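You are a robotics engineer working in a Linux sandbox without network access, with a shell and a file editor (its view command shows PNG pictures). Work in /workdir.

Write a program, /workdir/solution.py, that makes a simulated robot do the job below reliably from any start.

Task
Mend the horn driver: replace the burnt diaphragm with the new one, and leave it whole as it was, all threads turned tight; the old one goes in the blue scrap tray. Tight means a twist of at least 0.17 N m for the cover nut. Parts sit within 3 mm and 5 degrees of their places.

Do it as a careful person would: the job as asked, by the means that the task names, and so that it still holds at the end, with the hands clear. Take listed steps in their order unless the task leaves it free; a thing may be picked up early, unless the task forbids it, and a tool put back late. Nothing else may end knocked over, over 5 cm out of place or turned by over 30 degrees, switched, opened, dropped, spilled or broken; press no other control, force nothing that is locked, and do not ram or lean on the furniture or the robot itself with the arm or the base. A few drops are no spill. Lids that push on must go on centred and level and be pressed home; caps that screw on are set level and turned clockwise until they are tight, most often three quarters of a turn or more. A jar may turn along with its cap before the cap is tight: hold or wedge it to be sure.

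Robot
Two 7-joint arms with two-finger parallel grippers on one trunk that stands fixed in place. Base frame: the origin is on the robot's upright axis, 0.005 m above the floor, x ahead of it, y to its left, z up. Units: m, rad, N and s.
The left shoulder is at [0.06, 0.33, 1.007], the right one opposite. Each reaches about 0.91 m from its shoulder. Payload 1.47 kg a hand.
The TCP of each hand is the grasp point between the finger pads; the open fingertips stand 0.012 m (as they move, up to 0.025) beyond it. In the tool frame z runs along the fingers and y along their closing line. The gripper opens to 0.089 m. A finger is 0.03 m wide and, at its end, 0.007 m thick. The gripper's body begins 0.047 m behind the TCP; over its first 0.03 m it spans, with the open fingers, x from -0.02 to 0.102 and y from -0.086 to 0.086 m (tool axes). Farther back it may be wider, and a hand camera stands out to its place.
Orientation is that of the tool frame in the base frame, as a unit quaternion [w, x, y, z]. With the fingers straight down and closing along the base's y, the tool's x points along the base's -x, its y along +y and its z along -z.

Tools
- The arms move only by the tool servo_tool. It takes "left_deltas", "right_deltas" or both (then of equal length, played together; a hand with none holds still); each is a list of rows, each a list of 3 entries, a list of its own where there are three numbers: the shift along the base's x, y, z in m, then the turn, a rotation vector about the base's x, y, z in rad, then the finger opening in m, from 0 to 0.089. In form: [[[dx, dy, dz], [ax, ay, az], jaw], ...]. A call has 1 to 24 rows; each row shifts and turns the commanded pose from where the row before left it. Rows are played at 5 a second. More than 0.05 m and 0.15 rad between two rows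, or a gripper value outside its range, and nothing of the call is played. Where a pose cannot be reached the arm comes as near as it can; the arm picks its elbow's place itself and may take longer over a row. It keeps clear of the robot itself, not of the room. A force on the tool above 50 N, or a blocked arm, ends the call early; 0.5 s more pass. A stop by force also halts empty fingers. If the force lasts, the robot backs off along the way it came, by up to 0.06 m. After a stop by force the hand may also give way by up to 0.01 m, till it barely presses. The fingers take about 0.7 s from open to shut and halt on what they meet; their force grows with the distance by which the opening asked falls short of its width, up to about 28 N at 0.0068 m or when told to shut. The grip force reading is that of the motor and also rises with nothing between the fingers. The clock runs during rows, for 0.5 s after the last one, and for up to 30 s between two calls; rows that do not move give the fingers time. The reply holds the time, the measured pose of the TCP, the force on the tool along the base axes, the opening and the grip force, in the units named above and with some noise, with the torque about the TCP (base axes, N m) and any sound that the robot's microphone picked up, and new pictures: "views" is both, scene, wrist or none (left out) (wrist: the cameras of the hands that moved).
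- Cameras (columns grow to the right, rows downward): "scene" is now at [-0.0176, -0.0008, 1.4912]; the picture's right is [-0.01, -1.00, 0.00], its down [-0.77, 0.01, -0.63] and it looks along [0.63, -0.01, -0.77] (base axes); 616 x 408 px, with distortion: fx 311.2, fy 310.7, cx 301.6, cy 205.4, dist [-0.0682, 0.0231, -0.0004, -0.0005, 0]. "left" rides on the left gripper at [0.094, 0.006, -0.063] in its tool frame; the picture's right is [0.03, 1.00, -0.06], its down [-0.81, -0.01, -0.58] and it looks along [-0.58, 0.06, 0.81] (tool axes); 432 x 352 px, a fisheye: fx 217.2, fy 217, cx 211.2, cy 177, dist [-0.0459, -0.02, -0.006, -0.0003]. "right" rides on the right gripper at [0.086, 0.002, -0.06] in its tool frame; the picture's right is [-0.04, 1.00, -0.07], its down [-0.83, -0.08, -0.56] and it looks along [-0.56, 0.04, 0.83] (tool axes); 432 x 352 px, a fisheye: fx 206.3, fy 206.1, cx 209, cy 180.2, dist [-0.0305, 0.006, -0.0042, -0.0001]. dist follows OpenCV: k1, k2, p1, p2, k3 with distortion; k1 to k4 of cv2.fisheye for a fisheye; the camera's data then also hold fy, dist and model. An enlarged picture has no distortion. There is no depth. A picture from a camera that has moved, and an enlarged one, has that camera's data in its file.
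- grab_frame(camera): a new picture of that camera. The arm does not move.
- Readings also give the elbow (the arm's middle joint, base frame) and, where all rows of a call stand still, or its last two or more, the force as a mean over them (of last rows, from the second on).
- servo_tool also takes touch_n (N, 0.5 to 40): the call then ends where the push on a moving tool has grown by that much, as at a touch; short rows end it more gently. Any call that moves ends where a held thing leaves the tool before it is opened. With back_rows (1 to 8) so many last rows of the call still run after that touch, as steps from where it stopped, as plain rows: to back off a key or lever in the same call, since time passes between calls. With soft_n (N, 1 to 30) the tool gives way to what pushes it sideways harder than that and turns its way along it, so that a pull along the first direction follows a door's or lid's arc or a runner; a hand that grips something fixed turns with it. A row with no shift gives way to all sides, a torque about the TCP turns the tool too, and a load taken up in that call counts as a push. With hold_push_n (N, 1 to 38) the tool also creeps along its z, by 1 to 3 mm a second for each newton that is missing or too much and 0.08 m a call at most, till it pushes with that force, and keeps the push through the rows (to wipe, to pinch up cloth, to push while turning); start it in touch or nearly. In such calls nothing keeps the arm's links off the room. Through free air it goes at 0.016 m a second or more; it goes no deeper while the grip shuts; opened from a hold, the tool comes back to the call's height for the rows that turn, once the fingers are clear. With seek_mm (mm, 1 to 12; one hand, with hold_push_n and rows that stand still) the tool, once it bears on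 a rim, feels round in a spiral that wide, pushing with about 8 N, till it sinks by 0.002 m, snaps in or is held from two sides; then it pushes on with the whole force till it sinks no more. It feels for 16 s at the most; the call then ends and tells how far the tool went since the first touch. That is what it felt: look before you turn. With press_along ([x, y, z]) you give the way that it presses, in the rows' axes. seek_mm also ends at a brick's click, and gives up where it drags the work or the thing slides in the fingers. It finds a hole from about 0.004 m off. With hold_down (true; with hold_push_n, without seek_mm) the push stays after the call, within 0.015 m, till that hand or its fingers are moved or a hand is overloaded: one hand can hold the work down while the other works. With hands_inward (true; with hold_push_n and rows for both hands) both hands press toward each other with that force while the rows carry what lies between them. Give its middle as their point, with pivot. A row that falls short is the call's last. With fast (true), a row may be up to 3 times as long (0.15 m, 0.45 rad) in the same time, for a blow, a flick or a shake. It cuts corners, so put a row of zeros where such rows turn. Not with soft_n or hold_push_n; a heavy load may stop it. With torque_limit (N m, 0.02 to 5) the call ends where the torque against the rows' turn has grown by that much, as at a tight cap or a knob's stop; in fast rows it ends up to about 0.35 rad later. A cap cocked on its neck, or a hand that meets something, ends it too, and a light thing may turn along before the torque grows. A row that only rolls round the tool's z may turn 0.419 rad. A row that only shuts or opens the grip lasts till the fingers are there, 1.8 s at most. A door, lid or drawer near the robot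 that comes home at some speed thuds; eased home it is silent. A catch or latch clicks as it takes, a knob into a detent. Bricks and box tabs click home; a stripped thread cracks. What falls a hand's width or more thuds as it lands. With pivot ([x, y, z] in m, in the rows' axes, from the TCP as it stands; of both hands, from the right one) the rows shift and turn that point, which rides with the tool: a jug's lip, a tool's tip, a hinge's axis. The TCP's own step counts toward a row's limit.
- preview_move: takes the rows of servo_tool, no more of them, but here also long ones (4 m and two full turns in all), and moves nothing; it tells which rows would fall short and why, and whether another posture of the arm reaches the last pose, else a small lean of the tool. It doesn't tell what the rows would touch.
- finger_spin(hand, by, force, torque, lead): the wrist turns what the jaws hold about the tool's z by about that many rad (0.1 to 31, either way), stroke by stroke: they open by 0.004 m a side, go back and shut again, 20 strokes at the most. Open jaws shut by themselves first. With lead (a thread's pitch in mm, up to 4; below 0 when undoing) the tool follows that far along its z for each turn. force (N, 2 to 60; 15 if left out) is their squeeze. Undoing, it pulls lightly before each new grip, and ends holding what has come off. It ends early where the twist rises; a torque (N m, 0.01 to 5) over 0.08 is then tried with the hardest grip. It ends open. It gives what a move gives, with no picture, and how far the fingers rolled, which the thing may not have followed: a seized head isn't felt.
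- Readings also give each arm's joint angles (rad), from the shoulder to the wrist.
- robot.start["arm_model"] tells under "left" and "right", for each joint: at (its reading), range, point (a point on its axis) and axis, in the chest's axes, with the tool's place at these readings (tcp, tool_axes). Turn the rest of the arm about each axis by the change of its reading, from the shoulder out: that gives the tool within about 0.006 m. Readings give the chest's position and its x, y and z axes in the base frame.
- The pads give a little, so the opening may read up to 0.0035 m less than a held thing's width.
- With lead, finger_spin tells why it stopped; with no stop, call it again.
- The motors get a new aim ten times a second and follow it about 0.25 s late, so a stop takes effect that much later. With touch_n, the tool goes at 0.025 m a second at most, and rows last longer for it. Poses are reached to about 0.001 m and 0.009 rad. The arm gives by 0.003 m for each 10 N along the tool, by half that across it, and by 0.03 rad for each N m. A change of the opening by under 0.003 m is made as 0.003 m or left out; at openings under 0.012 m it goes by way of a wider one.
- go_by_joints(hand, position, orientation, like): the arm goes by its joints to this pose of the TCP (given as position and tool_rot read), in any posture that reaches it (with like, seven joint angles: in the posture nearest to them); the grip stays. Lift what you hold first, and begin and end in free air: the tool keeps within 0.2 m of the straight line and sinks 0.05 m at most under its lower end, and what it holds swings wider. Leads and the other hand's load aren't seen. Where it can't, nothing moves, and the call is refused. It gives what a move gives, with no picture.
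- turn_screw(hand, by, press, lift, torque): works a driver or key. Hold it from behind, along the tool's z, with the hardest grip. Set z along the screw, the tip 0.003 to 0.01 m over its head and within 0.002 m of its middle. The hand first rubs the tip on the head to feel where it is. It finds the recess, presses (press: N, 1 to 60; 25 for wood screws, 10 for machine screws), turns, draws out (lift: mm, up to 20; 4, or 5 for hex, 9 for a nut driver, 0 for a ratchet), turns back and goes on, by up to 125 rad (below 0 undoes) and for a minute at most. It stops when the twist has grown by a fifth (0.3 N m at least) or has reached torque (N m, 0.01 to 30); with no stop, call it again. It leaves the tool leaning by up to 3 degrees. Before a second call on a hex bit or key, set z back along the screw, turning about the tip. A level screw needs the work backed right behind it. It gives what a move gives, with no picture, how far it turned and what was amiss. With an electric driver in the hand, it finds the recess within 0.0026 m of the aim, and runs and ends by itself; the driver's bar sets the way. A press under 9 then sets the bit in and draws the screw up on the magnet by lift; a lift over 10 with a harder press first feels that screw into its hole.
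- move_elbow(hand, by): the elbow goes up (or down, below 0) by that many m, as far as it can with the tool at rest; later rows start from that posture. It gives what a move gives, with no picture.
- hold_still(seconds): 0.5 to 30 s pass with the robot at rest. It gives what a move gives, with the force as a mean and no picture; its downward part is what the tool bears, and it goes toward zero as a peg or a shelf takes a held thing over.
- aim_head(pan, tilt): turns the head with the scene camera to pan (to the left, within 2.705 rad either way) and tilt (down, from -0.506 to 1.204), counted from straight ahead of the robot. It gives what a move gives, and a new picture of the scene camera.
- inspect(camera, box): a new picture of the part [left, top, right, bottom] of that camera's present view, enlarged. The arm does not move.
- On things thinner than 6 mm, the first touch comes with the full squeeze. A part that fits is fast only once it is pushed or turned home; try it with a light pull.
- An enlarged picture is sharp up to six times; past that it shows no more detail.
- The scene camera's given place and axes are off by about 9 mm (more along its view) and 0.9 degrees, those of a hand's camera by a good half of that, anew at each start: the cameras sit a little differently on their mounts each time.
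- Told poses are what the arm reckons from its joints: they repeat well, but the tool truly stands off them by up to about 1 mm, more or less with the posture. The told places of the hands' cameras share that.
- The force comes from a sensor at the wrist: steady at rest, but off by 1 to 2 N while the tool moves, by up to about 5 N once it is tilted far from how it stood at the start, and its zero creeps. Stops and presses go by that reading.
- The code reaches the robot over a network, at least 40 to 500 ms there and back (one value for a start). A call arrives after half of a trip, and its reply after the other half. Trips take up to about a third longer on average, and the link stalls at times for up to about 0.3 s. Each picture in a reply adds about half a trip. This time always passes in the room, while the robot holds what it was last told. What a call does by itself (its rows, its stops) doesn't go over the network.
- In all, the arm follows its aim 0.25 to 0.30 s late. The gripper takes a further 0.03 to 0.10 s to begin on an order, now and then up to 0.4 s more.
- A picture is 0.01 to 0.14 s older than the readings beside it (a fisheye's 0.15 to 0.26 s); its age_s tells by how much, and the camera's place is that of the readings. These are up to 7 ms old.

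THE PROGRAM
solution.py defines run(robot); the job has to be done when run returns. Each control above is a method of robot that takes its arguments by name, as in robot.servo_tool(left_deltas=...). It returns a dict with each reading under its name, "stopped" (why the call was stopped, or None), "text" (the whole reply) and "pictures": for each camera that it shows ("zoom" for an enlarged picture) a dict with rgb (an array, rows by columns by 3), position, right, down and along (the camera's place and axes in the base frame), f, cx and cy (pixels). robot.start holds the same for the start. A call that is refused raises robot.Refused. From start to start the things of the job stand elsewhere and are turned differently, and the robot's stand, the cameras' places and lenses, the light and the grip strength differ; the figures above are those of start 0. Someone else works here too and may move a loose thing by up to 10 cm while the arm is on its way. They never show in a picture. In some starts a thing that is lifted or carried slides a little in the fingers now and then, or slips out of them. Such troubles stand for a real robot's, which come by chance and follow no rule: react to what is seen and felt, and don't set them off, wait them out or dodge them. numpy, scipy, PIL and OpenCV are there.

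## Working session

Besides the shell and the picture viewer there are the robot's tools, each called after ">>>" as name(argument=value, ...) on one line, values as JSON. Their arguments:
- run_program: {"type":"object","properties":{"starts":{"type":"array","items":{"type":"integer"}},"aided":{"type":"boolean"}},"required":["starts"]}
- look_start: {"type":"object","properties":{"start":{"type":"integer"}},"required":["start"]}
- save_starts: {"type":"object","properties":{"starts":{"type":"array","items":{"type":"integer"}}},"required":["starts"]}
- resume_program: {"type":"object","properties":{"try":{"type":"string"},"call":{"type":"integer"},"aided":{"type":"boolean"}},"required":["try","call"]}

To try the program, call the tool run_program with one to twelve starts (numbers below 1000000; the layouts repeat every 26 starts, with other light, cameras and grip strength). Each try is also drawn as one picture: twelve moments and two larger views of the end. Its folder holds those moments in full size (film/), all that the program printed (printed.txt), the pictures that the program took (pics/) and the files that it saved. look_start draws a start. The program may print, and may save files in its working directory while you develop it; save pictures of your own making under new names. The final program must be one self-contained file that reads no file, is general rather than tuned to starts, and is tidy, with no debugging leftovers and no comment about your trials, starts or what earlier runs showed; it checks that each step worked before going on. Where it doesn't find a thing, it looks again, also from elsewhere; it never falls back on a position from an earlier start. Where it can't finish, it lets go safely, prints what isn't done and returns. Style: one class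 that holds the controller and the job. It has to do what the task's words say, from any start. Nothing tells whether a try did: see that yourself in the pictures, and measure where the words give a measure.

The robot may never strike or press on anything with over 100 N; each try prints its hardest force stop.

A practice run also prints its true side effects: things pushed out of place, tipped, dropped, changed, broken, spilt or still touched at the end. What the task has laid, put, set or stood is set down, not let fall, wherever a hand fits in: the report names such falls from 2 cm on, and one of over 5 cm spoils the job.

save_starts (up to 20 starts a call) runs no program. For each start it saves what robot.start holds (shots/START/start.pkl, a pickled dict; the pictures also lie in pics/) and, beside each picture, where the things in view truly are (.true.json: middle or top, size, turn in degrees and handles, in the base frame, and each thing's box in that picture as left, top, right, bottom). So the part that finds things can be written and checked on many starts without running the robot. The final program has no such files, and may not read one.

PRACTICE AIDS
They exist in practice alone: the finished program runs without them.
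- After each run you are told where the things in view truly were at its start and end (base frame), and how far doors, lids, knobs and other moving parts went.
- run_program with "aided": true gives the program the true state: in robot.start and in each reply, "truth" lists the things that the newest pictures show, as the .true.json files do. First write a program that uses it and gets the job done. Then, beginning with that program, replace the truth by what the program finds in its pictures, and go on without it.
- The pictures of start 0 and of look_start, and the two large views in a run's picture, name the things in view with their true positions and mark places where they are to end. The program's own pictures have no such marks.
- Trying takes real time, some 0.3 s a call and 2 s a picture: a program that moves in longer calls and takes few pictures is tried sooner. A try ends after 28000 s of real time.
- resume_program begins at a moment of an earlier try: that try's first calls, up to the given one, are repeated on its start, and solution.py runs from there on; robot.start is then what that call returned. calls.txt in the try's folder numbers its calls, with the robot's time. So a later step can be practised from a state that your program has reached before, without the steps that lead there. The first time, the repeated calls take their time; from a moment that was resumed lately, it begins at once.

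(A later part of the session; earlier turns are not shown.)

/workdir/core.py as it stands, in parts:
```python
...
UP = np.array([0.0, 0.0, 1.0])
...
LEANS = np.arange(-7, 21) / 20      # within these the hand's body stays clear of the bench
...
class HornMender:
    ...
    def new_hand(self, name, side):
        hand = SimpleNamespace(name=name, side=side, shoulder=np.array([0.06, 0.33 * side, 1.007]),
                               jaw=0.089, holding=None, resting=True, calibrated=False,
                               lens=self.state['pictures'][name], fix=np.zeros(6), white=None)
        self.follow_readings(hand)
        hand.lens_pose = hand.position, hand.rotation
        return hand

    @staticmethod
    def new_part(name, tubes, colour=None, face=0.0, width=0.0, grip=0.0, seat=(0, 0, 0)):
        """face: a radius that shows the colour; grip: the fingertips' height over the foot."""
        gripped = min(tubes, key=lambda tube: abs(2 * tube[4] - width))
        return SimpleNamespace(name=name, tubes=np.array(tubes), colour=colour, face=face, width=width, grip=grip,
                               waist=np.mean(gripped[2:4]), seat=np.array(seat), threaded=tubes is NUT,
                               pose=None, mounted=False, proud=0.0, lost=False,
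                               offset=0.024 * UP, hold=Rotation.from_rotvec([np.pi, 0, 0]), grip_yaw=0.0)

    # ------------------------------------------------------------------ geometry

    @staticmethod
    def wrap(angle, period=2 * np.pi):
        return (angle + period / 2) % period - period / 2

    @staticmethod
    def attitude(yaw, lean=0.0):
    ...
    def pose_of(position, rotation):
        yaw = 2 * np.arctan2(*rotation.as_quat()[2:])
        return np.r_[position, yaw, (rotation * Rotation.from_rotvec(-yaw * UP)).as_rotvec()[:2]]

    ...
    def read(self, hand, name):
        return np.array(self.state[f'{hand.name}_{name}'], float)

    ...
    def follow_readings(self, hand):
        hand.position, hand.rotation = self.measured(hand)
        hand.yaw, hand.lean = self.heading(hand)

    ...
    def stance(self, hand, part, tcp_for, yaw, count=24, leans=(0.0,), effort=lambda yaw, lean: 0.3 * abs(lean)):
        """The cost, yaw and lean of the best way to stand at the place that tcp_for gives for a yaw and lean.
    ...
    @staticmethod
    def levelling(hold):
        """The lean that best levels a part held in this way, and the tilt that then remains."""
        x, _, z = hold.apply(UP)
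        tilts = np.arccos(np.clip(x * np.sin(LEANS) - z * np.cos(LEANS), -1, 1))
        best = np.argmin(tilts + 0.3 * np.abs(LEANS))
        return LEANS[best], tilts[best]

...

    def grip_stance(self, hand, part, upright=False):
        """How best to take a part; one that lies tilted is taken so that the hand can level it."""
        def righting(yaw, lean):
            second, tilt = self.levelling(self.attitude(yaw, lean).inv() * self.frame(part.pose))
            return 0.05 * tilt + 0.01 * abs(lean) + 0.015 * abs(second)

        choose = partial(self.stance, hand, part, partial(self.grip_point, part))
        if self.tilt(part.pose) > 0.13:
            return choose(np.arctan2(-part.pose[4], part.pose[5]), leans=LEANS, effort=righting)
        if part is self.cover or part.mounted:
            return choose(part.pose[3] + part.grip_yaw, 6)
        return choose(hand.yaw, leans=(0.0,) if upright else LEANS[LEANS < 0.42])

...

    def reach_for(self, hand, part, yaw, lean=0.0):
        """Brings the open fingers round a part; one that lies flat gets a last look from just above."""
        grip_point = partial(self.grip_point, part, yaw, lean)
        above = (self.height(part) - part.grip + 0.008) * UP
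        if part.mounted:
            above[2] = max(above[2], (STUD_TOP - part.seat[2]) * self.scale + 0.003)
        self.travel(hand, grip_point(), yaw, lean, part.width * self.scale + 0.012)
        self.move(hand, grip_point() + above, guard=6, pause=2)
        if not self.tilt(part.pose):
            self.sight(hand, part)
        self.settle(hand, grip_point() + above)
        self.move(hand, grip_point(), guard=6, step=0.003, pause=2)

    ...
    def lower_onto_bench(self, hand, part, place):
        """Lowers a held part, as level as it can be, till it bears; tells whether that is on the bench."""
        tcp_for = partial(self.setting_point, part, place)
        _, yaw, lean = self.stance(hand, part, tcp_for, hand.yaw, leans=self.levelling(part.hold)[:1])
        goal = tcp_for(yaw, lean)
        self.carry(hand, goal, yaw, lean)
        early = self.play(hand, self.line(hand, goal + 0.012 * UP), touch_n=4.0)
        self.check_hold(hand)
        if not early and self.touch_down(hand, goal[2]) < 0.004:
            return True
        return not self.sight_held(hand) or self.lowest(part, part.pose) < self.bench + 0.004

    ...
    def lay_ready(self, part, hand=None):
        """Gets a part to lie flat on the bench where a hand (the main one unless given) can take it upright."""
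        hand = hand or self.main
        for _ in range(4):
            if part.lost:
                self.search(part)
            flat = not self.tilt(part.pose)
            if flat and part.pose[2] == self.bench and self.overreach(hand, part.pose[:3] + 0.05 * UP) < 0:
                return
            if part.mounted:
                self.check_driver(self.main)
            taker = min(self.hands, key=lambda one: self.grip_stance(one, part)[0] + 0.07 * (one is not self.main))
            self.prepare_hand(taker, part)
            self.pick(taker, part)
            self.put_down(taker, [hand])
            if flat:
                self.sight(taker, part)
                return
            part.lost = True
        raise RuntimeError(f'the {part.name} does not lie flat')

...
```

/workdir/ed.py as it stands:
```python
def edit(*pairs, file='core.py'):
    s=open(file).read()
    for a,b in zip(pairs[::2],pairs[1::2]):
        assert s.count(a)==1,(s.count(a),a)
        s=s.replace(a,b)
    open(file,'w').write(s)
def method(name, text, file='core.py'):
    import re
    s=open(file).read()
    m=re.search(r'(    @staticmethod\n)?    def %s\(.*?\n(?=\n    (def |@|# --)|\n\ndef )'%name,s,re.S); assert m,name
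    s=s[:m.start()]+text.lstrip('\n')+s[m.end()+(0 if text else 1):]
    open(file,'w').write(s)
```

```bash
cd /workdir && cp core.py core_bak31.py && cat > p22.py <<'EOF'
from ed import *
method('levelling', '''
    @staticmethod
    def levelling(hold, aim=0.0):
        """The lean that brings a part held in this way nearest to a tilt, and the tilt that it then has."""
        x, _, z = hold.apply(UP)
        tilts = np.arccos(np.clip(x * np.sin(LEANS) - z * np.cos(LEANS), -1, 1))
        best = np.argmin(np.abs(tilts - aim) + 0.3 * np.abs(LEANS))
        return LEANS[best], tilts[best]
''')
edit('''    def grip_stance(self, hand, part, upright=False):''','''    def grip_stance(self, hand, part, upright=False, count=24):''',
'''            return choose(np.arctan2(-part.pose[4], part.pose[5]), leans=LEANS, effort=righting)''',
'''            return choose(np.arctan2(-part.pose[4], part.pose[5]), count, LEANS, righting)''',
'''    def reach_for(self, hand, part, yaw, lean=0.0):''',
'''    def setting_stance(self, hand, part, tcp_for):
        """How best to set a held part down level or, if it would topple, on its side and ready for the next grip."""
        def next_grip(yaw, lean):
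            attitude = self.attitude(yaw, lean)
            pose = self.pose_of(tcp_for(yaw, lean) + attitude.apply(part.offset), attitude * part.hold)
            return 10 * self.grip_stance(hand, SimpleNamespace(**{**vars(part), 'pose': pose}), count=2)[0]

        lean, tilt = self.levelling(part.hold)
        if tilt < 0.5:
            return self.stance(hand, part, tcp_for, hand.yaw, leans=[lean])
        return self.stance(hand, part, tcp_for, hand.yaw, 12, self.levelling(part.hold, np.pi / 2)[:1], next_grip)

    def reach_for(self, hand, part, yaw, lean=0.0):''',
'''        _, yaw, lean = self.stance(hand, part, tcp_for, hand.yaw, leans=self.levelling(part.hold)[:1])
''','''        _, yaw, lean = self.setting_stance(hand, part, tcp_for)
''',
'''        hand = hand or self.main
        for _ in range(4):''','''        hand = hand or self.main
        for _ in range(6):''')
EOF
python3 p22.py && cat core.py dev.py > solution.py && cat >> solution.py <<'EOF'
RESUME=('027_start34/s0414.pkl','tighten nut 2','s.follow_readings(s.main); s.main.lean = 0.0; s.main.jaw = 0.01; s.nuts[1].lost = True')
EOF
python3 -c "import ast;ast.parse(open('solution.py').read())"; awk 'length>120' core.py; grep -n "stance\|free_place\|examine" runs/031_start34/log.txt | grep "<" | cut -c1-160 | head -50
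```

```text
9:   6 1046.5   < examine [ 0.637   0.2277  0.7779  0.9881  3.1007 -0.1756]
10:   6 1046.5  > stance left nut 2 functools.partial(<bound method HornMender.grip_point of <<run_path>.Dev object at 0x7f5c2d377e00>>, namespace(name='nut 2',
15:   6 1046.5  < stance ((0.11038461378056837), (-1.1037642884091945), (1.0))
16:   6 1046.5  > stance right nut 2 functools.partial(<bound method HornMender.grip_point of <<run_path>.Dev object at 0x7f5c2d377e00>>, namespace(name='nut 2'
21:   6 1046.5  < stance ((0.11492717644777488), (-0.05656673721259664), (1.0))
23:   6 1046.5   > stance left nut 2 functools.partial(<bound method HornMender.grip_point of <<run_path>.Dev object at 0x7f5c2d377e00>>, namespace(name='nut 2'
28:   6 1046.5   < stance ((0.11038461378056837), (-1.1037642884091945), (1.0))
37:  12 1073.3   < free_place [0.68   0.255  0.7609]
38:  12 1073.3   > stance left nut 2 functools.partial(<bound method HornMender.setting_point of <<run_path>.Dev object at 0x7f5c2d377e00>>, namespace(name='nut
43:  12 1073.3   < stance ((0.1233978953935036), (1.5142295895822995), (-0.35))
61:  26 1117.9   < examine [ 0.6806  0.2568  0.7719 -1.6008  1.593  -0.0938]
62:  26 1117.9  > stance left nut 2 functools.partial(<bound method HornMender.grip_point of <<run_path>.Dev object at 0x7f5c2d377e00>>, namespace(name='nut 2',
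67:  26 1117.9  < stance ((0.059024067690549596), (-1.6296135575814752), (0.2))
68:  26 1117.9  > stance right nut 2 functools.partial(<bound method HornMender.grip_point of <<run_path>.Dev object at 0x7f5c2d377e00>>, namespace(name='nut 2'
73:  26 1117.9  < stance ((0.4040319500593407), (0.46478154481172007), (0.7))
75:  26 1117.9   > stance left nut 2 functools.partial(<bound method HornMender.grip_point of <<run_path>.Dev object at 0x7f5c2d377e00>>, namespace(name='nut 2'
80:  26 1117.9   < stance ((0.059024067690549596), (-1.6296135575814752), (0.2))
89:  32 1145.0   < free_place [0.68   0.265  0.7609]
90:  32 1145.0   > stance left nut 2 functools.partial(<bound method HornMender.setting_point of <<run_path>.Dev object at 0x7f5c2d377e00>>, namespace(name='nut
95:  32 1145.0   < stance ((0.3040946032132733), (-1.1060147819831767), (1.0))
112:  45 1181.2   < examine [0.6846 0.2579 0.7713 5.2032 1.413  0.7259]
113:  45 1181.2  > stance left nut 2 functools.partial(<bound method HornMender.grip_point of <<run_path>.Dev object at 0x7f5c2d377e00>>, namespace(name='nut 2'
118:  45 1181.2  < stance ((0.05736113731890688), (-1.096223099538573), (0.2))
119:  45 1181.2  > stance right nut 2 functools.partial(<bound method HornMender.grip_point of <<run_path>.Dev object at 0x7f5c2d377e00>>, namespace(name='nut 2
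124:  45 1181.2  < stance ((0.4611186582781306), (0.4745732272563232), (0.75))
126:  45 1181.2   > stance left nut 2 functools.partial(<bound method HornMender.grip_point of <<run_path>.Dev object at 0x7f5c2d377e00>>, namespace(name='nut 2
131:  45 1181.2   < stance ((0.05736113731890688), (-1.096223099538573), (0.2))
140:  51 1207.2   < free_place [0.685  0.265  0.7609]
141:  51 1207.2   > stance left nut 2 functools.partial(<bound method HornMender.setting_point of <<run_path>.Dev object at 0x7f5c2d377e00>>, namespace(name='nu
146:  51 1207.2   < stance ((0.30094329974544914), (-1.096223099538573), (1.0))
163:  64 1243.0   < examine [0.6886 0.2592 0.7711 5.1983 1.4015 0.7419]
164:  64 1243.0  > stance left nut 2 functools.partial(<bound method HornMender.grip_point of <<run_path>.Dev object at 0x7f5c2d377e00>>, namespace(name='nut 2'
169:  64 1243.0  < stance ((0.05720734330776861), (-1.0839624860822676), (0.2))
170:  64 1243.0  > stance right nut 2 functools.partial(<bound method HornMender.grip_point of <<run_path>.Dev object at 0x7f5c2d377e00>>, namespace(name='nut 2
175:  64 1243.0  < stance ((0.4607290414844908), (0.748633228511778), (0.75))
177:  64 1243.0   > stance left nut 2 functools.partial(<bound method HornMender.grip_point of <<run_path>.Dev object at 0x7f5c2d377e00>>, namespace(name='nut 2
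182:  64 1243.0   < stance ((0.05720734330776861), (-1.0839624860822676), (0.2))
191:  70 1269.2   < free_place [0.69   0.265  0.7609]
192:  70 1269.2   > stance left nut 2 functools.partial(<bound method HornMender.setting_point of <<run_path>.Dev object at 0x7f5c2d377e00>>, namespace(name='nu
197:  70 1269.2   < stance ((0.3009234754278087), (-1.0839624860822679), (1.0))
218:  85 1308.0   < examine [0.6942 0.2592 0.7714 5.1983 1.3964 0.7884]
219:  85 1308.0  > stance left nut 2 functools.partial(<bound method HornMender.grip_point of <<run_path>.Dev object at 0x7f5c2d377e00>>, namespace(name='nut 2'
224:  85 1308.0  < stance ((0.05804654015523476), (-1.0568085231072022), (0.2))
225:  85 1308.0  > stance right nut 2 functools.partial(<bound method HornMender.grip_point of <<run_path>.Dev object at 0x7f5c2d377e00>>, namespace(name='nut 2
230:  85 1308.0  < stance ((0.5416270265876925), (0.7757871914868434), (0.75))
232:  85 1308.0   > stance left nut 2 functools.partial(<bound method HornMender.grip_point of <<run_path>.Dev object at 0x7f5c2d377e00>>, namespace(name='nut 2
237:  85 1308.0   < stance ((0.05804654015523476), (-1.0568085231072022), (0.2))
246:  91 1333.9   < free_place [0.695  0.265  0.7609]
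247:  91 1333.9   > stance left nut 2 functools.partial(<bound method HornMender.setting_point of <<run_path>.Dev object at 0x7f5c2d377e00>>, namespace(name='nu
252:  91 1333.9   < stance ((0.30202283550583925), (-0.7950091353080525), (1.0))
```

>>> resume_program(try="027_start34", call=425, aided=true)

```text
start 34: the program ran to its end; ended at 1596 s after 210 calls; force stops 0; side effects: none; picture: runs/032_start34/film.png
truly, at the start (base frame, m): horn driver magnet middle [0.694, 0.128, 0.8], turned -36.0 degrees; new diaphragm middle [0.621, -0.083, 0.768], turned -44.0 degrees; throat cover middle [0.694, 0.128, 0.834], turned -36.0 degrees; cover nut middle [0.724, 0.171, 0.836], turned 66.0 degrees; cover nut middle [0.642, 0.134, 0.836], turned -36.0 degrees; cover nut middle [0.716, 0.081, 0.836], turned 57.0 degrees; blue scrap tray top [0.74, -0.114, 0.765], turned -89.0 degrees; blue scrap tray middle [0.74, -0.114, 0.772], turned -89.0 degrees
truly, at the end (base frame, m): horn driver magnet middle [0.694, 0.128, 0.8], turned -32.0 degrees; throat cover middle [0.694, 0.128, 0.834], turned -32.0 degrees; cover nut middle [0.722, 0.173, 0.836], turned 95.0 degrees; cover nut middle [0.642, 0.13, 0.836], turned 40.0 degrees; cover nut middle [0.719, 0.082, 0.836], turned -64.0 degrees; burnt diaphragm middle [0.74, -0.114, 0.772], turned 109.0 degrees; blue scrap tray top [0.74, -0.114, 0.765], turned -89.0 degrees
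truly, parts that move: test fan turns from 0 (shut) to 360 (open) degrees: -0 at the start, -0 to -0 on the way, -0 at the end
The horn driver is mended.
```

```bash
cd /workdir && grep -n "pick\|put_down\|free_place\|examine\|=====\|^.\{12\} \{1,3\}< stance" runs/032_start34/log.txt | cut -c1-130 | head -70
```

```text
1:   0 1024.2  ===== tighten nut 2
5:   2 1028.5   > examine left nut 2 [0.637  0.2276 0.7714]
8:   6 1046.2    fit#2 examine nut 2 (0, 1, 2, 4, 5) [ 0.6371  0.2275  0.7774  0.9881  3.1296 -0.0857] score 0.58 err [ 1.1 -0.5 1
9:   6 1046.2   < examine [ 0.6371  0.2275  0.7774  0.9881  3.1296 -0.0857]
15:   6 1046.2  < stance ((0.10924586558080496), (-1.0745842632947804), (1.0))
21:   6 1046.2  < stance ((0.11488648209609842), (-0.027386712098182775), (1.0))
22:   6 1046.2  > pick left nut 2
28:   6 1046.2   < stance ((0.10924586558080496), (-1.0745842632947804), (1.0))
36:  13 1074.0  > put_down left 
37:  13 1074.0   > free_place nut 2 
38:  13 1074.0   < free_place [0.68   0.255  0.7609]
49:  13 1074.0    < stance ((0.045905493752181704), (2.072990952121933), (-0.35))
55:  13 1074.0    < stance ((0.056939016428853954), (-0.5450029258695617), (1.0))
61:  13 1074.0    < stance ((0.0567629804874518), (-0.021404150271263453), (1.0))
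67:  13 1074.0    < stance ((0.15007834418791377), (-2.6393980282627574), (0.4))
73:  13 1074.0    < stance ((0.07707530593922132), (-2.115799252664459), (0.3))
79:  13 1074.0    < stance ((0.06927195894792372), (-1.59220047706616), (0.2))
85:  13 1074.0    < stance ((0.06802762110344472), (-1.0686017014678608), (0.2))
91:  13 1074.0    < stance ((0.08965780294249769), (-2.639398028262757), (0.35))
97:  13 1074.0    < stance ((0.08679386529020769), (-2.1157992526644587), (0.35))
103:  13 1074.0    < stance ((0.04988725011188873), (1.5493921765236351), (-0.2))
104:  13 1074.0   < stance ((0.7039349444188977), (2.0670083902950127), (-0.35))
118:  23 1101.8   > examine left nut 2 [0.687  0.2517 0.7714]
121:  27 1118.8    fit#4 examine nut 2 (0, 1, 2, 4, 5) [ 0.68    0.2566  0.7716 -1.0983  1.3868  0.7952] score 0.58 err [-3.   6.6
122:  27 1118.8   < examine [ 0.68    0.2566  0.7716 -1.0983  1.3868  0.7952]
128:  27 1118.8  < stance ((0.057774137436540945), (-1.0501315284228803), (0.2))
134:  27 1118.8  < stance ((0.42599887572476647), (0.5206647983720162), (0.7))
135:  27 1118.8  > pick left nut 2
141:  27 1118.8   < stance ((0.057774137436540945), (-1.0501315284228803), (0.2))
148:  33 1144.8  > put_down left 
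149:  33 1144.8   > free_place nut 2 
150:  33 1144.8   < free_place [0.68   0.265  0.7609]
161:  33 1144.8    < stance ((0.057519240766266286), (-1.0540556255518547), (0.15))
167:  33 1144.8    < stance ((0.045206217737166494), (-0.5304568499535561), (0.0))
173:  33 1144.8    < stance ((0.05357433300439763), (-0.0068580743552573015), (0.05))
179:  33 1144.8    < stance ((0.07903130439730957), (-2.624851952346751), (0.35))
185:  33 1144.8    < stance ((0.0826783234465504), (-2.1012531767484526), (0.2))
191:  33 1144.8    < stance ((0.04775835338034647), (1.5639382524396397), (0.0))
197:  33 1144.8    < stance ((0.03577494479083069), (2.087537028037939), (-0.35))
203:  33 1144.8    < stance ((0.05133293833313457), (-2.6248519523467513), (0.0))
209:  33 1144.8    < stance ((0.05495630704425734), (-2.101253176748453), (0.1))
215:  33 1144.8    < stance ((0.05915183307737173), (-1.577654401150153), (0.2))
216:  33 1144.8   < stance ((0.38151196259235676), (2.091461125166913), (0.2))
230:  43 1173.2   > examine left nut 2 [0.6773 0.2718 0.7714]
233:  47 1190.8    fit#6 examine nut 2 (0, 1, 2, 4, 5) [ 0.682   0.2643  0.7709  2.0406 -1.3579 -0.8055] score 0.55 err [ 5.  -6.7
234:  47 1190.8   < examine [ 0.682   0.2643  0.7709  2.0406 -1.3579 -0.8055]
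240:  47 1190.8  < stance ((0.034769533123620716), (2.1061820726224485), (-0.35))
246:  47 1190.8  < stance ((0.40496567234790976), (0.2735863580284019), (0.95))
247:  47 1190.8  > pick left nut 2
253:  47 1190.8   < stance ((0.034769533123620716), (2.1061820726224485), (-0.35))
260:  53 1216.1  > put_down left 
261:  53 1216.1   > free_place nut 2 
262:  53 1216.1   < free_place [0.68   0.27   0.7609]
268:  53 1216.1   < stance ((0.312575153592997), (0.01178697022925293), (1.0))
281:  62 1237.5   > examine left nut 2 [0.6801 0.2685 0.7714]
284:  66 1253.8    fit#8 examine nut 2 (0, 1, 2, 4, 5) [ 0.6803  0.2681  0.7621 -0.0532 -0.0421  0.0152] score 0.70 err [ 0.3 -0.9
285:  66 1253.8   < examine [ 0.6803  0.2681  0.7621 -0.0532 -0.0421  0.0152]
289:  68 1262.7  > pick left nut 2
295:  68 1262.7   < stance ((0.0031729085036093256), (0.0775483798729916), 0.0)
353: 112 1375.9  ===== tighten nut 3
358: 115 1379.8  > pick left nut 3
364: 115 1379.8   < stance ((0.016307946223343105), (-2.7576636138552084), 0.0)
430: 167 1514.5  ===== put the driver back in its place
444: 170 1518.1   < stance ((0.0027644823523733488), (1.35396726272141), 0.0)
475: 189 1554.0   < stance ((0.019115330143195466), (-0.8236323464582338), 0.0)
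493: 205 1586.5  ===== see that the burnt diaphragm is still in the tray
498: 210 1593.3  ===== clear the hands
499: 210 1593.3  ===== clear the hands
```

```bash
cd /workdir && cp core.py core_bak33.py && cat core.py dev.py > solution.py && python3 -c "import ast;ast.parse(open('solution.py').read())"; df -h /workdir | tail -1
```

```text
/dev/vda        252G  7.8G   74G  10% /
```

>>> run_program(starts=[60,61,62,63,64,78,79,80,81,82,83,84], aided=true)

```text
start 60: the program ran to its end; ended at 963 s after 434 calls; force stops 0; side effects: none; picture: runs/033_start60/film.png
truly, at the start (base frame, m): horn driver magnet middle [0.694, 0.128, 0.8], turned -36.0 degrees; new diaphragm middle [0.621, -0.083, 0.768], turned -44.0 degrees; throat cover middle [0.694, 0.128, 0.834], turned -36.0 degrees; cover nut middle [0.724, 0.171, 0.836], turned 66.0 degrees; cover nut middle [0.642, 0.134, 0.836], turned -36.0 degrees; cover nut middle [0.716, 0.081, 0.836], turned 57.0 degrees; blue scrap tray top [0.74, -0.114, 0.765], turned -89.0 degrees
truly, at the end (base frame, m): horn driver magnet middle [0.694, 0.129, 0.8], turned -36.0 degrees; new diaphragm middle [0.695, 0.128, 0.813], turned -50.0 degrees; throat cover middle [0.695, 0.129, 0.834], turned -36.0 degrees; cover nut middle [0.725, 0.171, 0.836], turned 154.0 degrees; cover nut middle [0.642, 0.134, 0.836], turned 23.0 degrees; cover nut middle [0.716, 0.081, 0.836], turned 94.0 degrees; burnt diaphragm middle [0.738, -0.113, 0.772], turned -173.0 degrees; blue scrap tray top [0.74, -0.114, 0.765], turned -89.0 degrees
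truly, parts that move: supply volts knob turns from -135 (shut) to 135 (open) degrees: -135 at the start, -135 to -135 on the way, -135 at the end; supply power switch turns from -11 (shut) to 11 (open) degrees: -11 at the start, -11 to -11 on the way, -11 at the end; test fan turns from 0 (shut) to 360 (open) degrees: -0 at the start, -0 to -0 on the way, -0 at the end
The horn driver is mended.

start 61: the program ran to its end; ended at 961 s after 467 calls; force stops 0; side effects: none; picture: runs/033_start61/film.png
truly, at the start (base frame, m): horn driver magnet middle [0.675, 0.228, 0.804], turned -49.0 degrees; new diaphragm middle [0.621, 0.011, 0.773], turned 100.0 degrees; throat cover middle [0.674, 0.228, 0.837], turned -49.0 degrees; cover nut middle [0.713, 0.262, 0.839], turned -170.0 degrees; cover nut middle [0.626, 0.244, 0.839], turned -141.0 degrees; cover nut middle [0.685, 0.177, 0.84], turned -55.0 degrees; blue scrap tray top [0.672, -0.151, 0.77], turned -87.0 degrees; blue scrap tray middle [0.672, -0.151, 0.777], turned -87.0 degrees
truly, at the end (base frame, m): horn driver magnet middle [0.674, 0.227, 0.804], turned -49.0 degrees; new diaphragm middle [0.675, 0.227, 0.817], turned 50.0 degrees; throat cover middle [0.674, 0.226, 0.837], turned -50.0 degrees; cover nut middle [0.713, 0.261, 0.839], turned -92.0 degrees; cover nut middle [0.626, 0.244, 0.839], turned 11.0 degrees; cover nut middle [0.684, 0.177, 0.839], turned 52.0 degrees; burnt diaphragm middle [0.671, -0.15, 0.777], turned 164.0 degrees; blue scrap tray top [0.672, -0.151, 0.77], turned -87.0 degrees; black motorbike key middle [0.556, -0.782, 0.769], turned -161.0 degrees
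truly, parts that move: supply volts knob turns from -135 (shut) to 135 (open) degrees: -135 at the start, -135 to -135 on the way, -135 at the end; supply power switch turns from -11 (shut) to 11 (open) degrees: -11 at the start, -11 to -11 on the way, -11 at the end
The horn driver is mended.

start 62: the program ran to its end; ended at 1052 s after 519 calls; force stops 0; side effects: none; picture: runs/033_start62/film.png
truly, at the start (base frame, m): horn driver magnet middle [0.711, 0.058, 0.792], turned -96.0 degrees; new diaphragm middle [0.627, -0.153, 0.761], turned -9.0 degrees; throat cover middle [0.711, 0.058, 0.826], turned -96.0 degrees; cover nut middle [0.763, 0.052, 0.828], turned -4.0 degrees; cover nut middle [0.69, 0.105, 0.828], turned -35.0 degrees; cover nut middle [0.68, 0.016, 0.827], turned -96.0 degrees; blue scrap tray top [0.59, -0.293, 0.757], turned -66.0 degrees; blue scrap tray middle [0.59, -0.293, 0.764], turned -66.0 degrees; brown capacitor middle [0.722, -0.284, 0.769], turned -111.0 degrees
truly, at the end (base frame, m): horn driver magnet middle [0.711, 0.059, 0.792], turned -91.0 degrees; new diaphragm middle [0.71, 0.059, 0.805], turned 36.0 degrees; throat cover middle [0.711, 0.059, 0.826], turned -90.0 degrees; cover nut middle [0.763, 0.058, 0.827], turned 33.0 degrees; cover nut middle [0.685, 0.104, 0.827], turned -84.0 degrees; cover nut middle [0.684, 0.014, 0.827], turned 72.0 degrees; burnt diaphragm middle [0.591, -0.293, 0.764], turned 157.0 degrees; blue scrap tray top [0.59, -0.293, 0.757], turned -66.0 degrees
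truly, parts that move: supply power switch turns from -11 (shut) to 11 (open) degrees: -11 at the start, -11 to -11 on the way, -11 at the end; supply volts knob turns from -135 (shut) to 135 (open) degrees: -135 at the start, -135 to -135 on the way, -135 at the end
The horn driver is mended.

start 63: the program ran to its end; ended at 1028 s after 463 calls; force stops 0; side effects: none; picture: runs/033_start63/film.png
truly, at the start (base frame, m): horn driver magnet middle [0.628, 0.26, 0.803], turned -41.0 degrees; new diaphragm middle [0.73, -0.055, 0.771], turned 40.0 degrees; throat cover middle [0.628, 0.26, 0.838], turned -41.0 degrees; cover nut middle [0.663, 0.3, 0.839], turned -41.0 degrees; cover nut middle [0.576, 0.27, 0.839], turned 45.0 degrees; cover nut middle [0.645, 0.21, 0.841], turned 59.0 degrees; blue scrap tray top [0.626, -0.09, 0.768], turned 19.0 degrees; blue scrap tray middle [0.626, -0.09, 0.774], turned 19.0 degrees; green capacitor middle [0.779, -0.123, 0.774], turned -57.0 degrees; brown capacitor middle [0.797, -0.043, 0.78], turned -105.0 degrees; spirit bottle cap middle [0.778, 0.459, 0.894], turned -64.0 degrees; insulating tape middle [0.775, 0.071, 0.773], turned -79.0 degrees; steel dish middle [0.743, 0.349, 0.783], turned -68.0 degrees; cleaning spirit bottle middle [0.778, 0.459, 0.831], turned -64.0 degrees
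truly, at the end (base frame, m): horn driver magnet middle [0.628, 0.26, 0.803], turned -41.0 degrees; new diaphragm middle [0.628, 0.26, 0.816], turned 113.0 degrees; spacer ring middle [0.629, 0.26, 0.821], turned -66.0 degrees; throat cover middle [0.628, 0.26, 0.838], turned -41.0 degrees; cover nut middle [0.663, 0.3, 0.839], turned -146.0 degrees; cover nut middle [0.576, 0.271, 0.839], turned -46.0 degrees; cover nut middle [0.645, 0.21, 0.839], turned 73.0 degrees; burnt diaphragm middle [0.627, -0.089, 0.775], turned -161.0 degrees; blue scrap tray top [0.626, -0.09, 0.768], turned 19.0 degrees
truly, parts that move: supply power switch turns from -11 (shut) to 11 (open) degrees: -11 at the start, -11 to -11 on the way, -11 at the end; supply volts knob turns from -135 (shut) to 135 (open) degrees: -135 at the start, -135 to -135 on the way, -135 at the end
133 349.2 pick ('the cover slipped out of the fingers')
The horn driver is mended.

start 64: the program ran to its end; ended at 1146 s after 619 calls; force stops 0; side effects: none; picture: runs/033_start64/film.png
truly, at the start (base frame, m): horn driver magnet middle [0.602, 0.329, 0.806], turned -124.0 degrees; new diaphragm middle [0.633, 0.128, 0.774], turned -37.0 degrees; throat cover middle [0.602, 0.33, 0.84], turned -124.0 degrees; cover nut middle [0.645, 0.3, 0.841], turned -124.0 degrees; cover nut middle [0.606, 0.382, 0.841], turned -124.0 degrees; cover nut middle [0.555, 0.306, 0.842], turned 30.0 degrees; blue scrap tray top [0.743, 0.032, 0.771], turned 136.0 degrees; spirit bottle cap middle [0.8, 0.597, 0.897], turned -79.0 degrees; steel dish middle [0.761, 0.503, 0.785], turned -23.0 degrees; blue scrap tray middle [0.743, 0.032, 0.778], turned 136.0 degrees; cleaning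 spirit bottle middle [0.8, 0.597, 0.834], turned -79.0 degrees; supply power switch middle [0.847, 0.452, 0.822], turned to -11.0 degrees (shut -11.0, open 11.0)
truly, at the end (base frame, m): horn driver magnet middle [0.602, 0.33, 0.806], turned -124.0 degrees; new diaphragm middle [0.602, 0.33, 0.819], turned -49.0 degrees; spacer ring middle [0.602, 0.33, 0.824], turned -124.0 degrees; throat cover middle [0.602, 0.331, 0.84], turned -124.0 degrees; cover nut middle [0.645, 0.3, 0.841], turned 50.0 degrees; cover nut middle [0.606, 0.382, 0.841], turned -7.0 degrees; cover nut middle [0.555, 0.307, 0.841], turned 93.0 degrees; burnt diaphragm middle [0.742, 0.031, 0.778], turned -74.0 degrees; blue scrap tray top [0.743, 0.032, 0.771], turned 136.0 degrees
truly, parts that move: supply power switch turns from -11 (shut) to 11 (open) degrees: -11 at the start, -11 to -11 on the way, -11 at the end; supply volts knob turns from -135 (shut) to 135 (open) degrees: -135 at the start, -135 to -135 on the way, -135 at the end
259 537.6 lower_onto_seat ('the new diaphragm does not go onto its seat')
332 645.5 lower_onto_seat ('the new diaphragm does not go onto its seat')
The horn driver is mended.

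start 78: the program ran to its end; ended at 1034 s after 493 calls; force stops 0; side effects: none; picture: runs/033_start78/film.png
truly, at the start (base frame, m): horn driver magnet middle [0.604, 0.22, 0.794], turned -137.0 degrees; new diaphragm middle [0.635, 0.013, 0.762], turned -174.0 degrees; throat cover middle [0.603, 0.22, 0.827], turned -137.0 degrees; cover nut middle [0.639, 0.182, 0.829], turned -137.0 degrees; cover nut middle [0.619, 0.269, 0.829], turned -137.0 degrees; cover nut middle [0.553, 0.208, 0.829], turned -34.0 degrees; blue scrap tray top [0.648, -0.153, 0.759], turned -106.0 degrees; blue scrap tray middle [0.648, -0.153, 0.767], turned -106.0 degrees
truly, at the end (base frame, m): horn driver magnet middle [0.604, 0.221, 0.794], turned -137.0 degrees; new diaphragm middle [0.604, 0.221, 0.806], turned 178.0 degrees; spacer ring middle [0.605, 0.221, 0.811], turned -137.0 degrees; throat cover middle [0.604, 0.222, 0.827], turned -137.0 degrees; cover nut middle [0.639, 0.183, 0.829], turned -156.0 degrees; cover nut middle [0.619, 0.27, 0.829], turned 46.0 degrees; cover nut middle [0.553, 0.209, 0.829], turned 134.0 degrees; burnt diaphragm middle [0.648, -0.152, 0.766], turned -121.0 degrees; blue scrap tray top [0.648, -0.153, 0.759], turned -106.0 degrees
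truly, parts that move: supply power switch turns from -11 (shut) to 11 (open) degrees: -11 at the start, -11 to -11 on the way, -11 at the end; test fan turns from 0 (shut) to 360 (open) degrees: -0 at the start, -0 to -0 on the way, -0 at the end; supply volts knob turns from -135 (shut) to 135 (open) degrees: -135 at the start, -135 to -135 on the way, -135 at the end
The horn driver is mended.

start 79: the program ran to its end; ended at 1034 s after 483 calls; force stops 0; side effects: none; picture: runs/033_start79/film.png
truly, at the start (base frame, m): horn driver magnet middle [0.718, 0.341, 0.791], turned -91.0 degrees; new diaphragm middle [0.757, 0.23, 0.76], turned 172.0 degrees; throat cover middle [0.717, 0.341, 0.825], turned -91.0 degrees; cover nut middle [0.77, 0.34, 0.827], turned -91.0 degrees; cover nut middle [0.692, 0.387, 0.827], turned -91.0 degrees; cover nut middle [0.691, 0.296, 0.827], turned 77.0 degrees; blue scrap tray top [0.78, 0.076, 0.757], turned -84.0 degrees
truly, at the end (base frame, m): horn driver magnet middle [0.718, 0.342, 0.791], turned -92.0 degrees; new diaphragm middle [0.718, 0.342, 0.804], turned -170.0 degrees; spacer ring middle [0.718, 0.342, 0.809], turned -92.0 degrees; throat cover middle [0.718, 0.343, 0.825], turned -92.0 degrees; cover nut middle [0.77, 0.34, 0.827], turned 129.0 degrees; cover nut middle [0.694, 0.389, 0.827], turned -83.0 degrees; cover nut middle [0.69, 0.298, 0.827], turned 100.0 degrees; burnt diaphragm middle [0.779, 0.077, 0.764], turned -84.0 degrees; blue scrap tray top [0.78, 0.076, 0.757], turned -84.0 degrees
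truly, parts that move: supply volts knob turns from -135 (shut) to 135 (open) degrees: -135 at the start, -135 to -135 on the way, -135 at the end; supply power switch turns from -11 (shut) to 11 (open) degrees: -11 at the start, -11 to -11 on the way, -11 at the end
The horn driver is mended.

start 80: the program ran to its end; ended at 939 s after 402 calls; force stops 0; side effects: none; picture: runs/033_start80/film.png
truly, at the start (base frame, m): horn driver magnet middle [0.648, 0.217, 0.792], turned -121.0 degrees; new diaphragm middle [0.598, 0.066, 0.762], turned 151.0 degrees; throat cover middle [0.648, 0.217, 0.825], turned -121.0 degrees; cover nut middle [0.691, 0.191, 0.827], turned -121.0 degrees; cover nut middle [0.649, 0.268, 0.827], turned -121.0 degrees; cover nut middle [0.604, 0.193, 0.827], turned -121.0 degrees; blue scrap tray top [0.661, -0.078, 0.759], turned -64.0 degrees; blue scrap tray middle [0.661, -0.078, 0.765], turned -64.0 degrees; brown capacitor middle [0.774, -0.037, 0.771], turned -111.0 degrees; black capacitor middle [0.797, -0.102, 0.768], turned -27.0 degrees
truly, at the end (base frame, m): horn driver magnet middle [0.647, 0.217, 0.792], turned -122.0 degrees; new diaphragm middle [0.647, 0.216, 0.805], turned -147.0 degrees; spacer ring middle [0.647, 0.217, 0.81], turned -122.0 degrees; throat cover middle [0.647, 0.217, 0.825], turned -122.0 degrees; cover nut middle [0.69, 0.19, 0.827], turned -83.0 degrees; cover nut middle [0.649, 0.267, 0.827], turned -38.0 degrees; cover nut middle [0.602, 0.194, 0.827], turned 7.0 degrees; burnt diaphragm middle [0.661, -0.079, 0.766], turned -79.0 degrees; blue scrap tray top [0.661, -0.078, 0.759], turned -64.0 degrees
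truly, parts that move: supply volts knob turns from -135 (shut) to 135 (open) degrees: -135 at the start, -135 to -135 on the way, -135 at the end; supply power switch turns from -11 (shut) to 11 (open) degrees: -11 at the start, -11 to -11 on the way, -11 at the end
The horn driver is mended.

start 81: the program ran to its end; ended at 1128 s after 470 calls; force stops 0; side effects: none; picture: runs/033_start81/film.png
truly, at the start (base frame, m): horn driver magnet middle [0.605, 0.109, 0.794], turned -84.0 degrees; new diaphragm middle [0.602, -0.171, 0.763], turned 151.0 degrees; throat cover middle [0.605, 0.109, 0.828], turned -84.0 degrees; cover nut middle [0.657, 0.114, 0.829], turned -84.0 degrees; cover nut middle [0.575, 0.151, 0.831], turned 3.0 degrees; cover nut middle [0.584, 0.061, 0.83], turned -110.0 degrees; blue scrap tray top [0.706, -0.103, 0.759], turned -155.0 degrees; blue scrap tray middle [0.706, -0.103, 0.766], turned -155.0 degrees
truly, at the end (base frame, m): horn driver magnet middle [0.605, 0.108, 0.794], turned -84.0 degrees; new diaphragm middle [0.605, 0.108, 0.807], turned 115.0 degrees; spacer ring middle [0.605, 0.109, 0.812], turned -84.0 degrees; throat cover middle [0.605, 0.107, 0.828], turned -84.0 degrees; cover nut middle [0.657, 0.113, 0.829], turned 38.0 degrees; cover nut middle [0.575, 0.15, 0.829], turned -62.0 degrees; cover nut middle [0.584, 0.061, 0.829], turned -3.0 degrees; burnt diaphragm middle [0.705, -0.102, 0.766], turned -125.0 degrees; blue scrap tray top [0.706, -0.102, 0.759], turned -155.0 degrees
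truly, parts that move: supply volts knob turns from -135 (shut) to 135 (open) degrees: -135 at the start, -135 to -135 on the way, -135 at the end; supply power switch turns from -11 (shut) to 11 (open) degrees: -11 at the start, -11 to -11 on the way, -11 at the end; red iron switch turns from -11 (shut) to 11 (open) degrees: -11 at the start, -11 to -11 on the way, -11 at the end; test fan turns from 0 (shut) to 360 (open) degrees: 0 at the start, 0 to 0 on the way, 0 at the end
The horn driver is mended.

start 82: the program ran to its end; ended at 1077 s after 465 calls; force stops 0; side effects: none; picture: runs/033_start82/film.png
truly, at the start (base frame, m): horn driver magnet middle [0.652, 0.103, 0.809], turned -103.0 degrees; new diaphragm middle [0.58, 0.021, 0.777], turned -4.0 degrees; throat cover middle [0.652, 0.104, 0.844], turned -103.0 degrees; cover nut middle [0.704, 0.092, 0.847], turned 139.0 degrees; cover nut middle [0.636, 0.155, 0.847], turned 138.0 degrees; cover nut middle [0.615, 0.064, 0.846], turned -103.0 degrees; blue scrap tray top [0.718, -0.094, 0.773], turned -98.0 degrees; blue scrap tray middle [0.718, -0.094, 0.78], turned -98.0 degrees; spirit bottle cap middle [0.859, 0.381, 0.899], turned -107.0 degrees; black capacitor middle [0.776, -0.208, 0.782], turned -74.0 degrees; brown capacitor middle [0.791, -0.157, 0.785], turned -99.0 degrees; cleaning spirit bottle middle [0.859, 0.381, 0.836], turned -107.0 degrees; steel dish middle [0.828, 0.273, 0.788], turned -85.0 degrees
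truly, at the end (base frame, m): horn driver magnet middle [0.652, 0.103, 0.809], turned -103.0 degrees; new diaphragm middle [0.652, 0.103, 0.823], turned -31.0 degrees; throat cover middle [0.652, 0.103, 0.844], turned -103.0 degrees; cover nut middle [0.704, 0.091, 0.846], turned 49.0 degrees; cover nut middle [0.637, 0.155, 0.846], turned 22.0 degrees; cover nut middle [0.615, 0.064, 0.846], turned 89.0 degrees; burnt diaphragm middle [0.718, -0.092, 0.781], turned 70.0 degrees; blue scrap tray top [0.718, -0.094, 0.773], turned -98.0 degrees
truly, parts that move: supply volts knob turns from -135 (shut) to 135 (open) degrees: -135 at the start, -135 to -135 on the way, -135 at the end; supply power switch turns from -11 (shut) to 11 (open) degrees: -11 at the start, -11 to -11 on the way, -11 at the end
The horn driver is mended.

start 83: the program ran to its end; ended at 1314 s after 685 calls; force stops 0; side effects: none; picture: runs/033_start83/film.png
truly, at the start (base frame, m): horn driver magnet middle [0.659, 0.04, 0.798], turned -78.0 degrees; new diaphragm middle [0.645, -0.096, 0.767], turned 175.0 degrees; throat cover middle [0.659, 0.04, 0.832], turned -78.0 degrees; cover nut middle [0.709, 0.051, 0.834], turned 94.0 degrees; cover nut middle [0.625, 0.078, 0.835], turned 158.0 degrees; cover nut middle [0.643, -0.009, 0.833], turned 19.0 degrees; blue scrap tray top [0.61, -0.234, 0.764], turned -82.0 degrees; blue scrap tray middle [0.61, -0.234, 0.771], turned -82.0 degrees; green capacitor middle [0.702, -0.235, 0.77], turned -45.0 degrees
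truly, at the end (base frame, m): horn driver magnet middle [0.658, 0.041, 0.798], turned -77.0 degrees; new diaphragm middle [0.658, 0.041, 0.811], turned -92.0 degrees; throat cover middle [0.658, 0.04, 0.832], turned -77.0 degrees; cover nut middle [0.709, 0.052, 0.833], turned -36.0 degrees; cover nut middle [0.623, 0.078, 0.833], turned 129.0 degrees; cover nut middle [0.643, -0.009, 0.833], turned 150.0 degrees; burnt diaphragm middle [0.608, -0.234, 0.771], turned 118.0 degrees; blue scrap tray top [0.61, -0.234, 0.764], turned -82.0 degrees; black key fob middle [0.565, -0.809, 0.764], turned -135.0 degrees; black motorbike key middle [0.445, -0.872, 0.763], turned -165.0 degrees
truly, parts that move: supply volts knob turns from -135 (shut) to 135 (open) degrees: -135 at the start, -135 to -135 on the way, -135 at the end; supply power switch turns from -11 (shut) to 11 (open) degrees: -11 at the start, -11 to -11 on the way, -11 at the end; red iron switch turns from -11 (shut) to 11 (open) degrees: -11 at the start, -11 to -11 on the way, -11 at the end
263 572.0 pick ('the new diaphragm is not where it was')
350 697.6 lower_onto_seat ('the new diaphragm does not go onto its seat')
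397 775.5 lower_onto_seat ('the spacer ring slipped out of the fingers')
436 861.3 lower_onto_seat ('the spacer ring slipped out of the fingers')
The horn driver is mended.

start 84: the program ran to its end; ended at 1046 s after 428 calls; force stops 0; side effects: none; picture: runs/033_start84/film.png
truly, at the start (base frame, m): horn driver magnet middle [0.657, 0.377, 0.793], turned -88.0 degrees; new diaphragm middle [0.63, 0.176, 0.762], turned -56.0 degrees; throat cover middle [0.657, 0.377, 0.826], turned -88.0 degrees; cover nut middle [0.708, 0.379, 0.828], turned 56.0 degrees; cover nut middle [0.63, 0.42, 0.827], turned -88.0 degrees; cover nut middle [0.633, 0.332, 0.828], turned 115.0 degrees; blue scrap tray top [0.756, 0.069, 0.759], turned -93.0 degrees; spirit bottle cap middle [0.801, 0.647, 0.884], turned -45.0 degrees
truly, at the end (base frame, m): horn driver magnet middle [0.657, 0.377, 0.793], turned -88.0 degrees; new diaphragm middle [0.657, 0.377, 0.805], turned 26.0 degrees; spacer ring middle [0.658, 0.378, 0.81], turned -89.0 degrees; throat cover middle [0.657, 0.377, 0.826], turned -88.0 degrees; cover nut middle [0.708, 0.379, 0.827], turned -82.0 degrees; cover nut middle [0.63, 0.42, 0.827], turned 155.0 degrees; cover nut middle [0.632, 0.332, 0.827], turned -74.0 degrees; burnt diaphragm middle [0.755, 0.069, 0.766], turned -78.0 degrees; blue scrap tray top [0.756, 0.069, 0.759], turned -93.0 degrees
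truly, parts that move: supply volts knob turns from -135 (shut) to 135 (open) degrees: -135 at the start, -135 to -135 on the way, -135 at the end; supply power switch turns from -11 (shut) to 11 (open) degrees: -11 at the start, -11 to -11 on the way, -11 at the end
259 644.5 pick ('the nut 1 is not where it was')
The horn driver is mended.
```

```bash
cd /workdir && cat lg.sh; grep -n "=====" runs/033_start64/log.txt | cut -c1-80; ./lg.sh 033_64 180 222 170 | grep -v "^ *\[" | head -90
```

```text
#!/bin/bash
# lg.sh run_start from to [width]
awk -v a=$2 -v b=$3 '$1>=a && $1<=b' runs/${1/_/_start}/log.txt | sed 's/ q \[[^]]*\]//; s/  */ /g; s/, /,/g; s/stopped in row//; s/(\(left\|right\) hand)//' | grep -v '> stance\|< touch\|> stroke_y\|> free_pl' | sed 's/ M \[[^]]*\]//' | cut -c1-${4:-150}
1:   0    0.0  ===== move the right arm aside
2:   1    4.5  ===== move the left arm aside
3:   2    7.2  ===== find the driver
39:  23   45.1  ===== find the tray and the new diaphragm
45:  29   51.2  ===== bring the driver within reach
46:  29   51.2  ===== take off nut 1
105:  61  143.8  ===== take off nut 2
166:  94  241.4  ===== take off nut 3
224: 124  327.3  ===== take off cover
286: 141  358.8  ===== take off spacer ring
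330: 161  392.8  ===== scrap the burnt diaphragm
383: 186  433.7  ===== fit the new diaphragm
698: 364  698.5  ===== fit the spacer ring
741: 388  733.7  ===== fit the cover
797: 412  773.4  ===== tighten nut 1
897: 480  901.4  ===== tighten nut 2
1015: 564 1041.9  ===== tighten nut 3
1086: 613 1141.3  ===== put the driver back in its place
1087: 613 1141.3  ===== see that the burnt diaphragm is still in the tray
1093: 619 1145.8  ===== clear the hands
1094: 619 1145.8  ===== clear the hands
 180 427.7 . l 18 {'touch_n': 2.5} [0.7387,0.0308,0.7999] F [-0.5,-1.0,0.2] w 0.0525 28.0  13 : the force on the tool changed by as muc
 181 428.9 . l 2 {} [0.7387,0.0308,0.7999] F [-0.4,-0.9,0.0] w 0.0612 0.0 
 182 430.3 . l 4 {} [0.7385,0.0308,0.8299] F [-0.5,-0.8,-0.5] w 0.0612 0.1 
 183 430.3 fit#42 sight burnt diaphragm (0,1) [0.7421 0.0307 0.7713 0.2799 0. 0. ] score 0.55 err [ 0.1 -0.3 0.3] tilt 0
 184 431.5 . l 2 {} [0.7327,0.0327,0.9066] F [-0.7,-0.9,-1.1] w 0.0612 0.0 
 185 433.7 . l 8 {} [0.6975,0.0528,0.9077] F [0.2,-0.4,0.0] w 0.0612 0.0 
 186 433.7 > spot_tray [0.7434 0.0326 0.7673] 0.22
 186 433.7 < spot_tray namespace(pose=array([0.7438,0.0327,0.7673,0.8098,0. ,0. ]),size=array([0.0864,0.1097]))
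 186 433.7 ===== fit the new diaphragm
 186 433.7 > check_driver left
 187 436.4 . l 10 {} [0.5748,0.3416,0.9279] F [-0.1,-0.6,0.1] w 0.0887 0.0 
 188 436.4 fit#43 check_driver magnet (0,1,3) [ 0.6022 0.3294 0.7673 -0.5879 0. 0. ] score 0.75 err [0.2 0.4 0.3] tilt 0
 188 436.4 > pick left new diaphragm
 188 436.4 < stance ((5.835850902389598e-06),(-0.410500294520898),0.0)
 189 439.4 . l 8 {} [0.633,0.1305,0.9075] F [-0.2,-0.5,-0.4] w 0.0648 0.1 
 190 444.4 . l 5 {'touch_n': 6} [0.6327,0.1309,0.8085] F [-0.1,-0.3,0.4] w 0.0648 0.0 
 191 444.4 fit#44 sight new diaphragm (0,1) [0.6331 0.1274 0.7673 0. 0. 0. ] score 0.71 err [ 0.1 -0.6 0.3] tilt 0
 192 445.8 . l 3 {} [0.6332,0.1268,0.8088] F [-0.1,-0.3,0.3] w 0.0648 0.0 
 193 448.0 . l 8 {'touch_n': 6} [0.6334,0.1268,0.7921] F [0.3,-0.5,0.2] w 0.0648 0.1 
 194 450.1 . l 3 {} [0.6334,0.1268,0.7922] F [0.2,-0.6,0.2] w 0.0508 28.0 
 195 451.9 . l 6 {'touch_n': 14} [0.6328,0.1267,0.8167] F [-0.3,-0.6,-0.3] w 0.0508 27.9 
 195 451.9 > lower_onto_seat left new diaphragm 0.003 0.0016
 195 451.9 < stance ((0.00034316963589473617),(-0.5879426120462846),0.0)
 196 453.1 . l 3 {} [0.6326,0.1266,0.907] F [0.0,-0.4,-0.4] w 0.0508 28.0 
 197 455.3 . l 8 {} [0.6017,0.3287,0.9078] F [0.0,-0.4,-0.1] w 0.0505 28.7 
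 198 457.4 . l 3 {'touch_n': 5} [0.6022,0.3283,0.8784] F [0.1,-0.5,0.3] w 0.0505 27.2 
 198 457.4 > sight_held left
 199 457.4 fit#45 sight_held new diaphragm (0,1,2,4,5) [ 0.6024 0.3277 0.857 -0.1732 0.0013 0.0055] score 0.68 err [ 1.4 -1.3 1. ] tilt 0
 199 457.4 < sight_held True
 200 458.6 . l 1 {} [0.6023,0.3282,0.8786] F [-0.1,-0.5,0.0] w 0.0505 27.3 
 201 459.7 . l 3 {} [0.6013,0.3298,0.875] F [-0.1,-0.5,0.0] w 0.0505 28.0 
 202 460.9 . l 3 {} [0.6024,0.3299,0.8741] F [0.1,-0.5,-0.3] w 0.0505 27.5 
 203 462.9 . l 1 {'touch_n': 5} [0.602,0.3294,0.8389] F [0.1,-0.4,-0.1] w 0.0505 27.5 
 204 464.1 . l 3 {} [0.602,0.3293,0.8392] F [0.2,-0.2,0.0] w 0.0505 27.6 
 205 465.3 . l 3 {} [0.602,0.3294,0.8392] F [-0.1,-0.3,0.0] w 0.0505 28.5 
 205 465.3 > touch_down left 0.8332 5.0
 206 467.5 . l 14 {'touch_n': 5.0} [0.6026,0.3298,0.8351] F [0.0,-0.7,0.9] w 0.0505 27.8  8 : the force on the tool changed by as much
 207 468.3 . l 1 {} [0.6024,0.3307,0.8397] F [0.0,-0.5,0.1] w 0.0505 28.1 
 208 469.5 . l 3 {} [0.6037,0.3297,0.8392] F [0.0,-0.5,-0.1] w 0.0505 27.6 
 209 470.7 . l 3 {} [0.6024,0.3295,0.8394] F [0.1,-0.5,0.0] w 0.0505 27.9 
 209 470.7 > touch_down left 0.8332 5.0
 210 472.9 . l 14 {'touch_n': 5.0} [0.6027,0.3295,0.8352] F [-0.6,-0.2,1.0] w 0.0505 27.7  8 : the force on the tool changed by as much
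 211 473.7 . l 1 {} [0.6026,0.3294,0.8393] F [0.1,-0.3,-0.3] w 0.0505 28.1 
 212 474.9 . l 3 {} [0.6013,0.3294,0.8393] F [0.3,-0.2,-0.1] w 0.0505 27.5 
 213 476.1 . l 3 {} [0.6026,0.3283,0.8391] F [0.1,-0.3,0.3] w 0.0505 27.9 
 214 477.3 . l 3 {} [0.6015,0.3294,0.8394] F [0.0,-0.3,0.1] w 0.0505 27.1 
 214 477.3 > touch_down left 0.8332 5.0
 215 479.4 . l 14 {'touch_n': 5.0} [0.6021,0.329,0.8353] F [0.1,-0.6,1.1] w 0.0505 27.1  8 : the force on the tool changed by as much
 216 480.2 . l 1 {} [0.6021,0.3291,0.8389] F [0.1,-0.4,-0.1] w 0.0505 27.9 
 217 481.4 . l 3 {} [0.6009,0.3298,0.8393] F [0.0,-0.5,-0.1] w 0.0505 27.8 
 217 481.4 > touch_down left 0.8332 5.0
 218 483.5 . l 13 {'touch_n': 5.0} [0.6021,0.3291,0.8353] F [2.1,-0.5,-1.1] w 0.0505 27.3  8 : the force on the tool changed by as much
 219 484.3 . l 1 {} [0.6006,0.33,0.8399] F [0.1,-0.5,0.0] w 0.0505 28.4 
 220 485.5 . l 3 {} [0.6007,0.3309,0.84] F [0.1,-0.4,0.3] w 0.0505 27.7 
 220 485.5 > touch_down left 0.8332 5.0
 221 487.8 . l 13 {'touch_n': 5.0} [0.602,0.3293,0.836] F [3.1,-2.0,-1.1] w 0.0505 27.5  8 : the force on the tool changed by as much
 222 488.6 . l 1 {} [0.6006,0.3311,0.8391] F [0.0,-0.4,-0.1] w 0.0505 27.6 
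```

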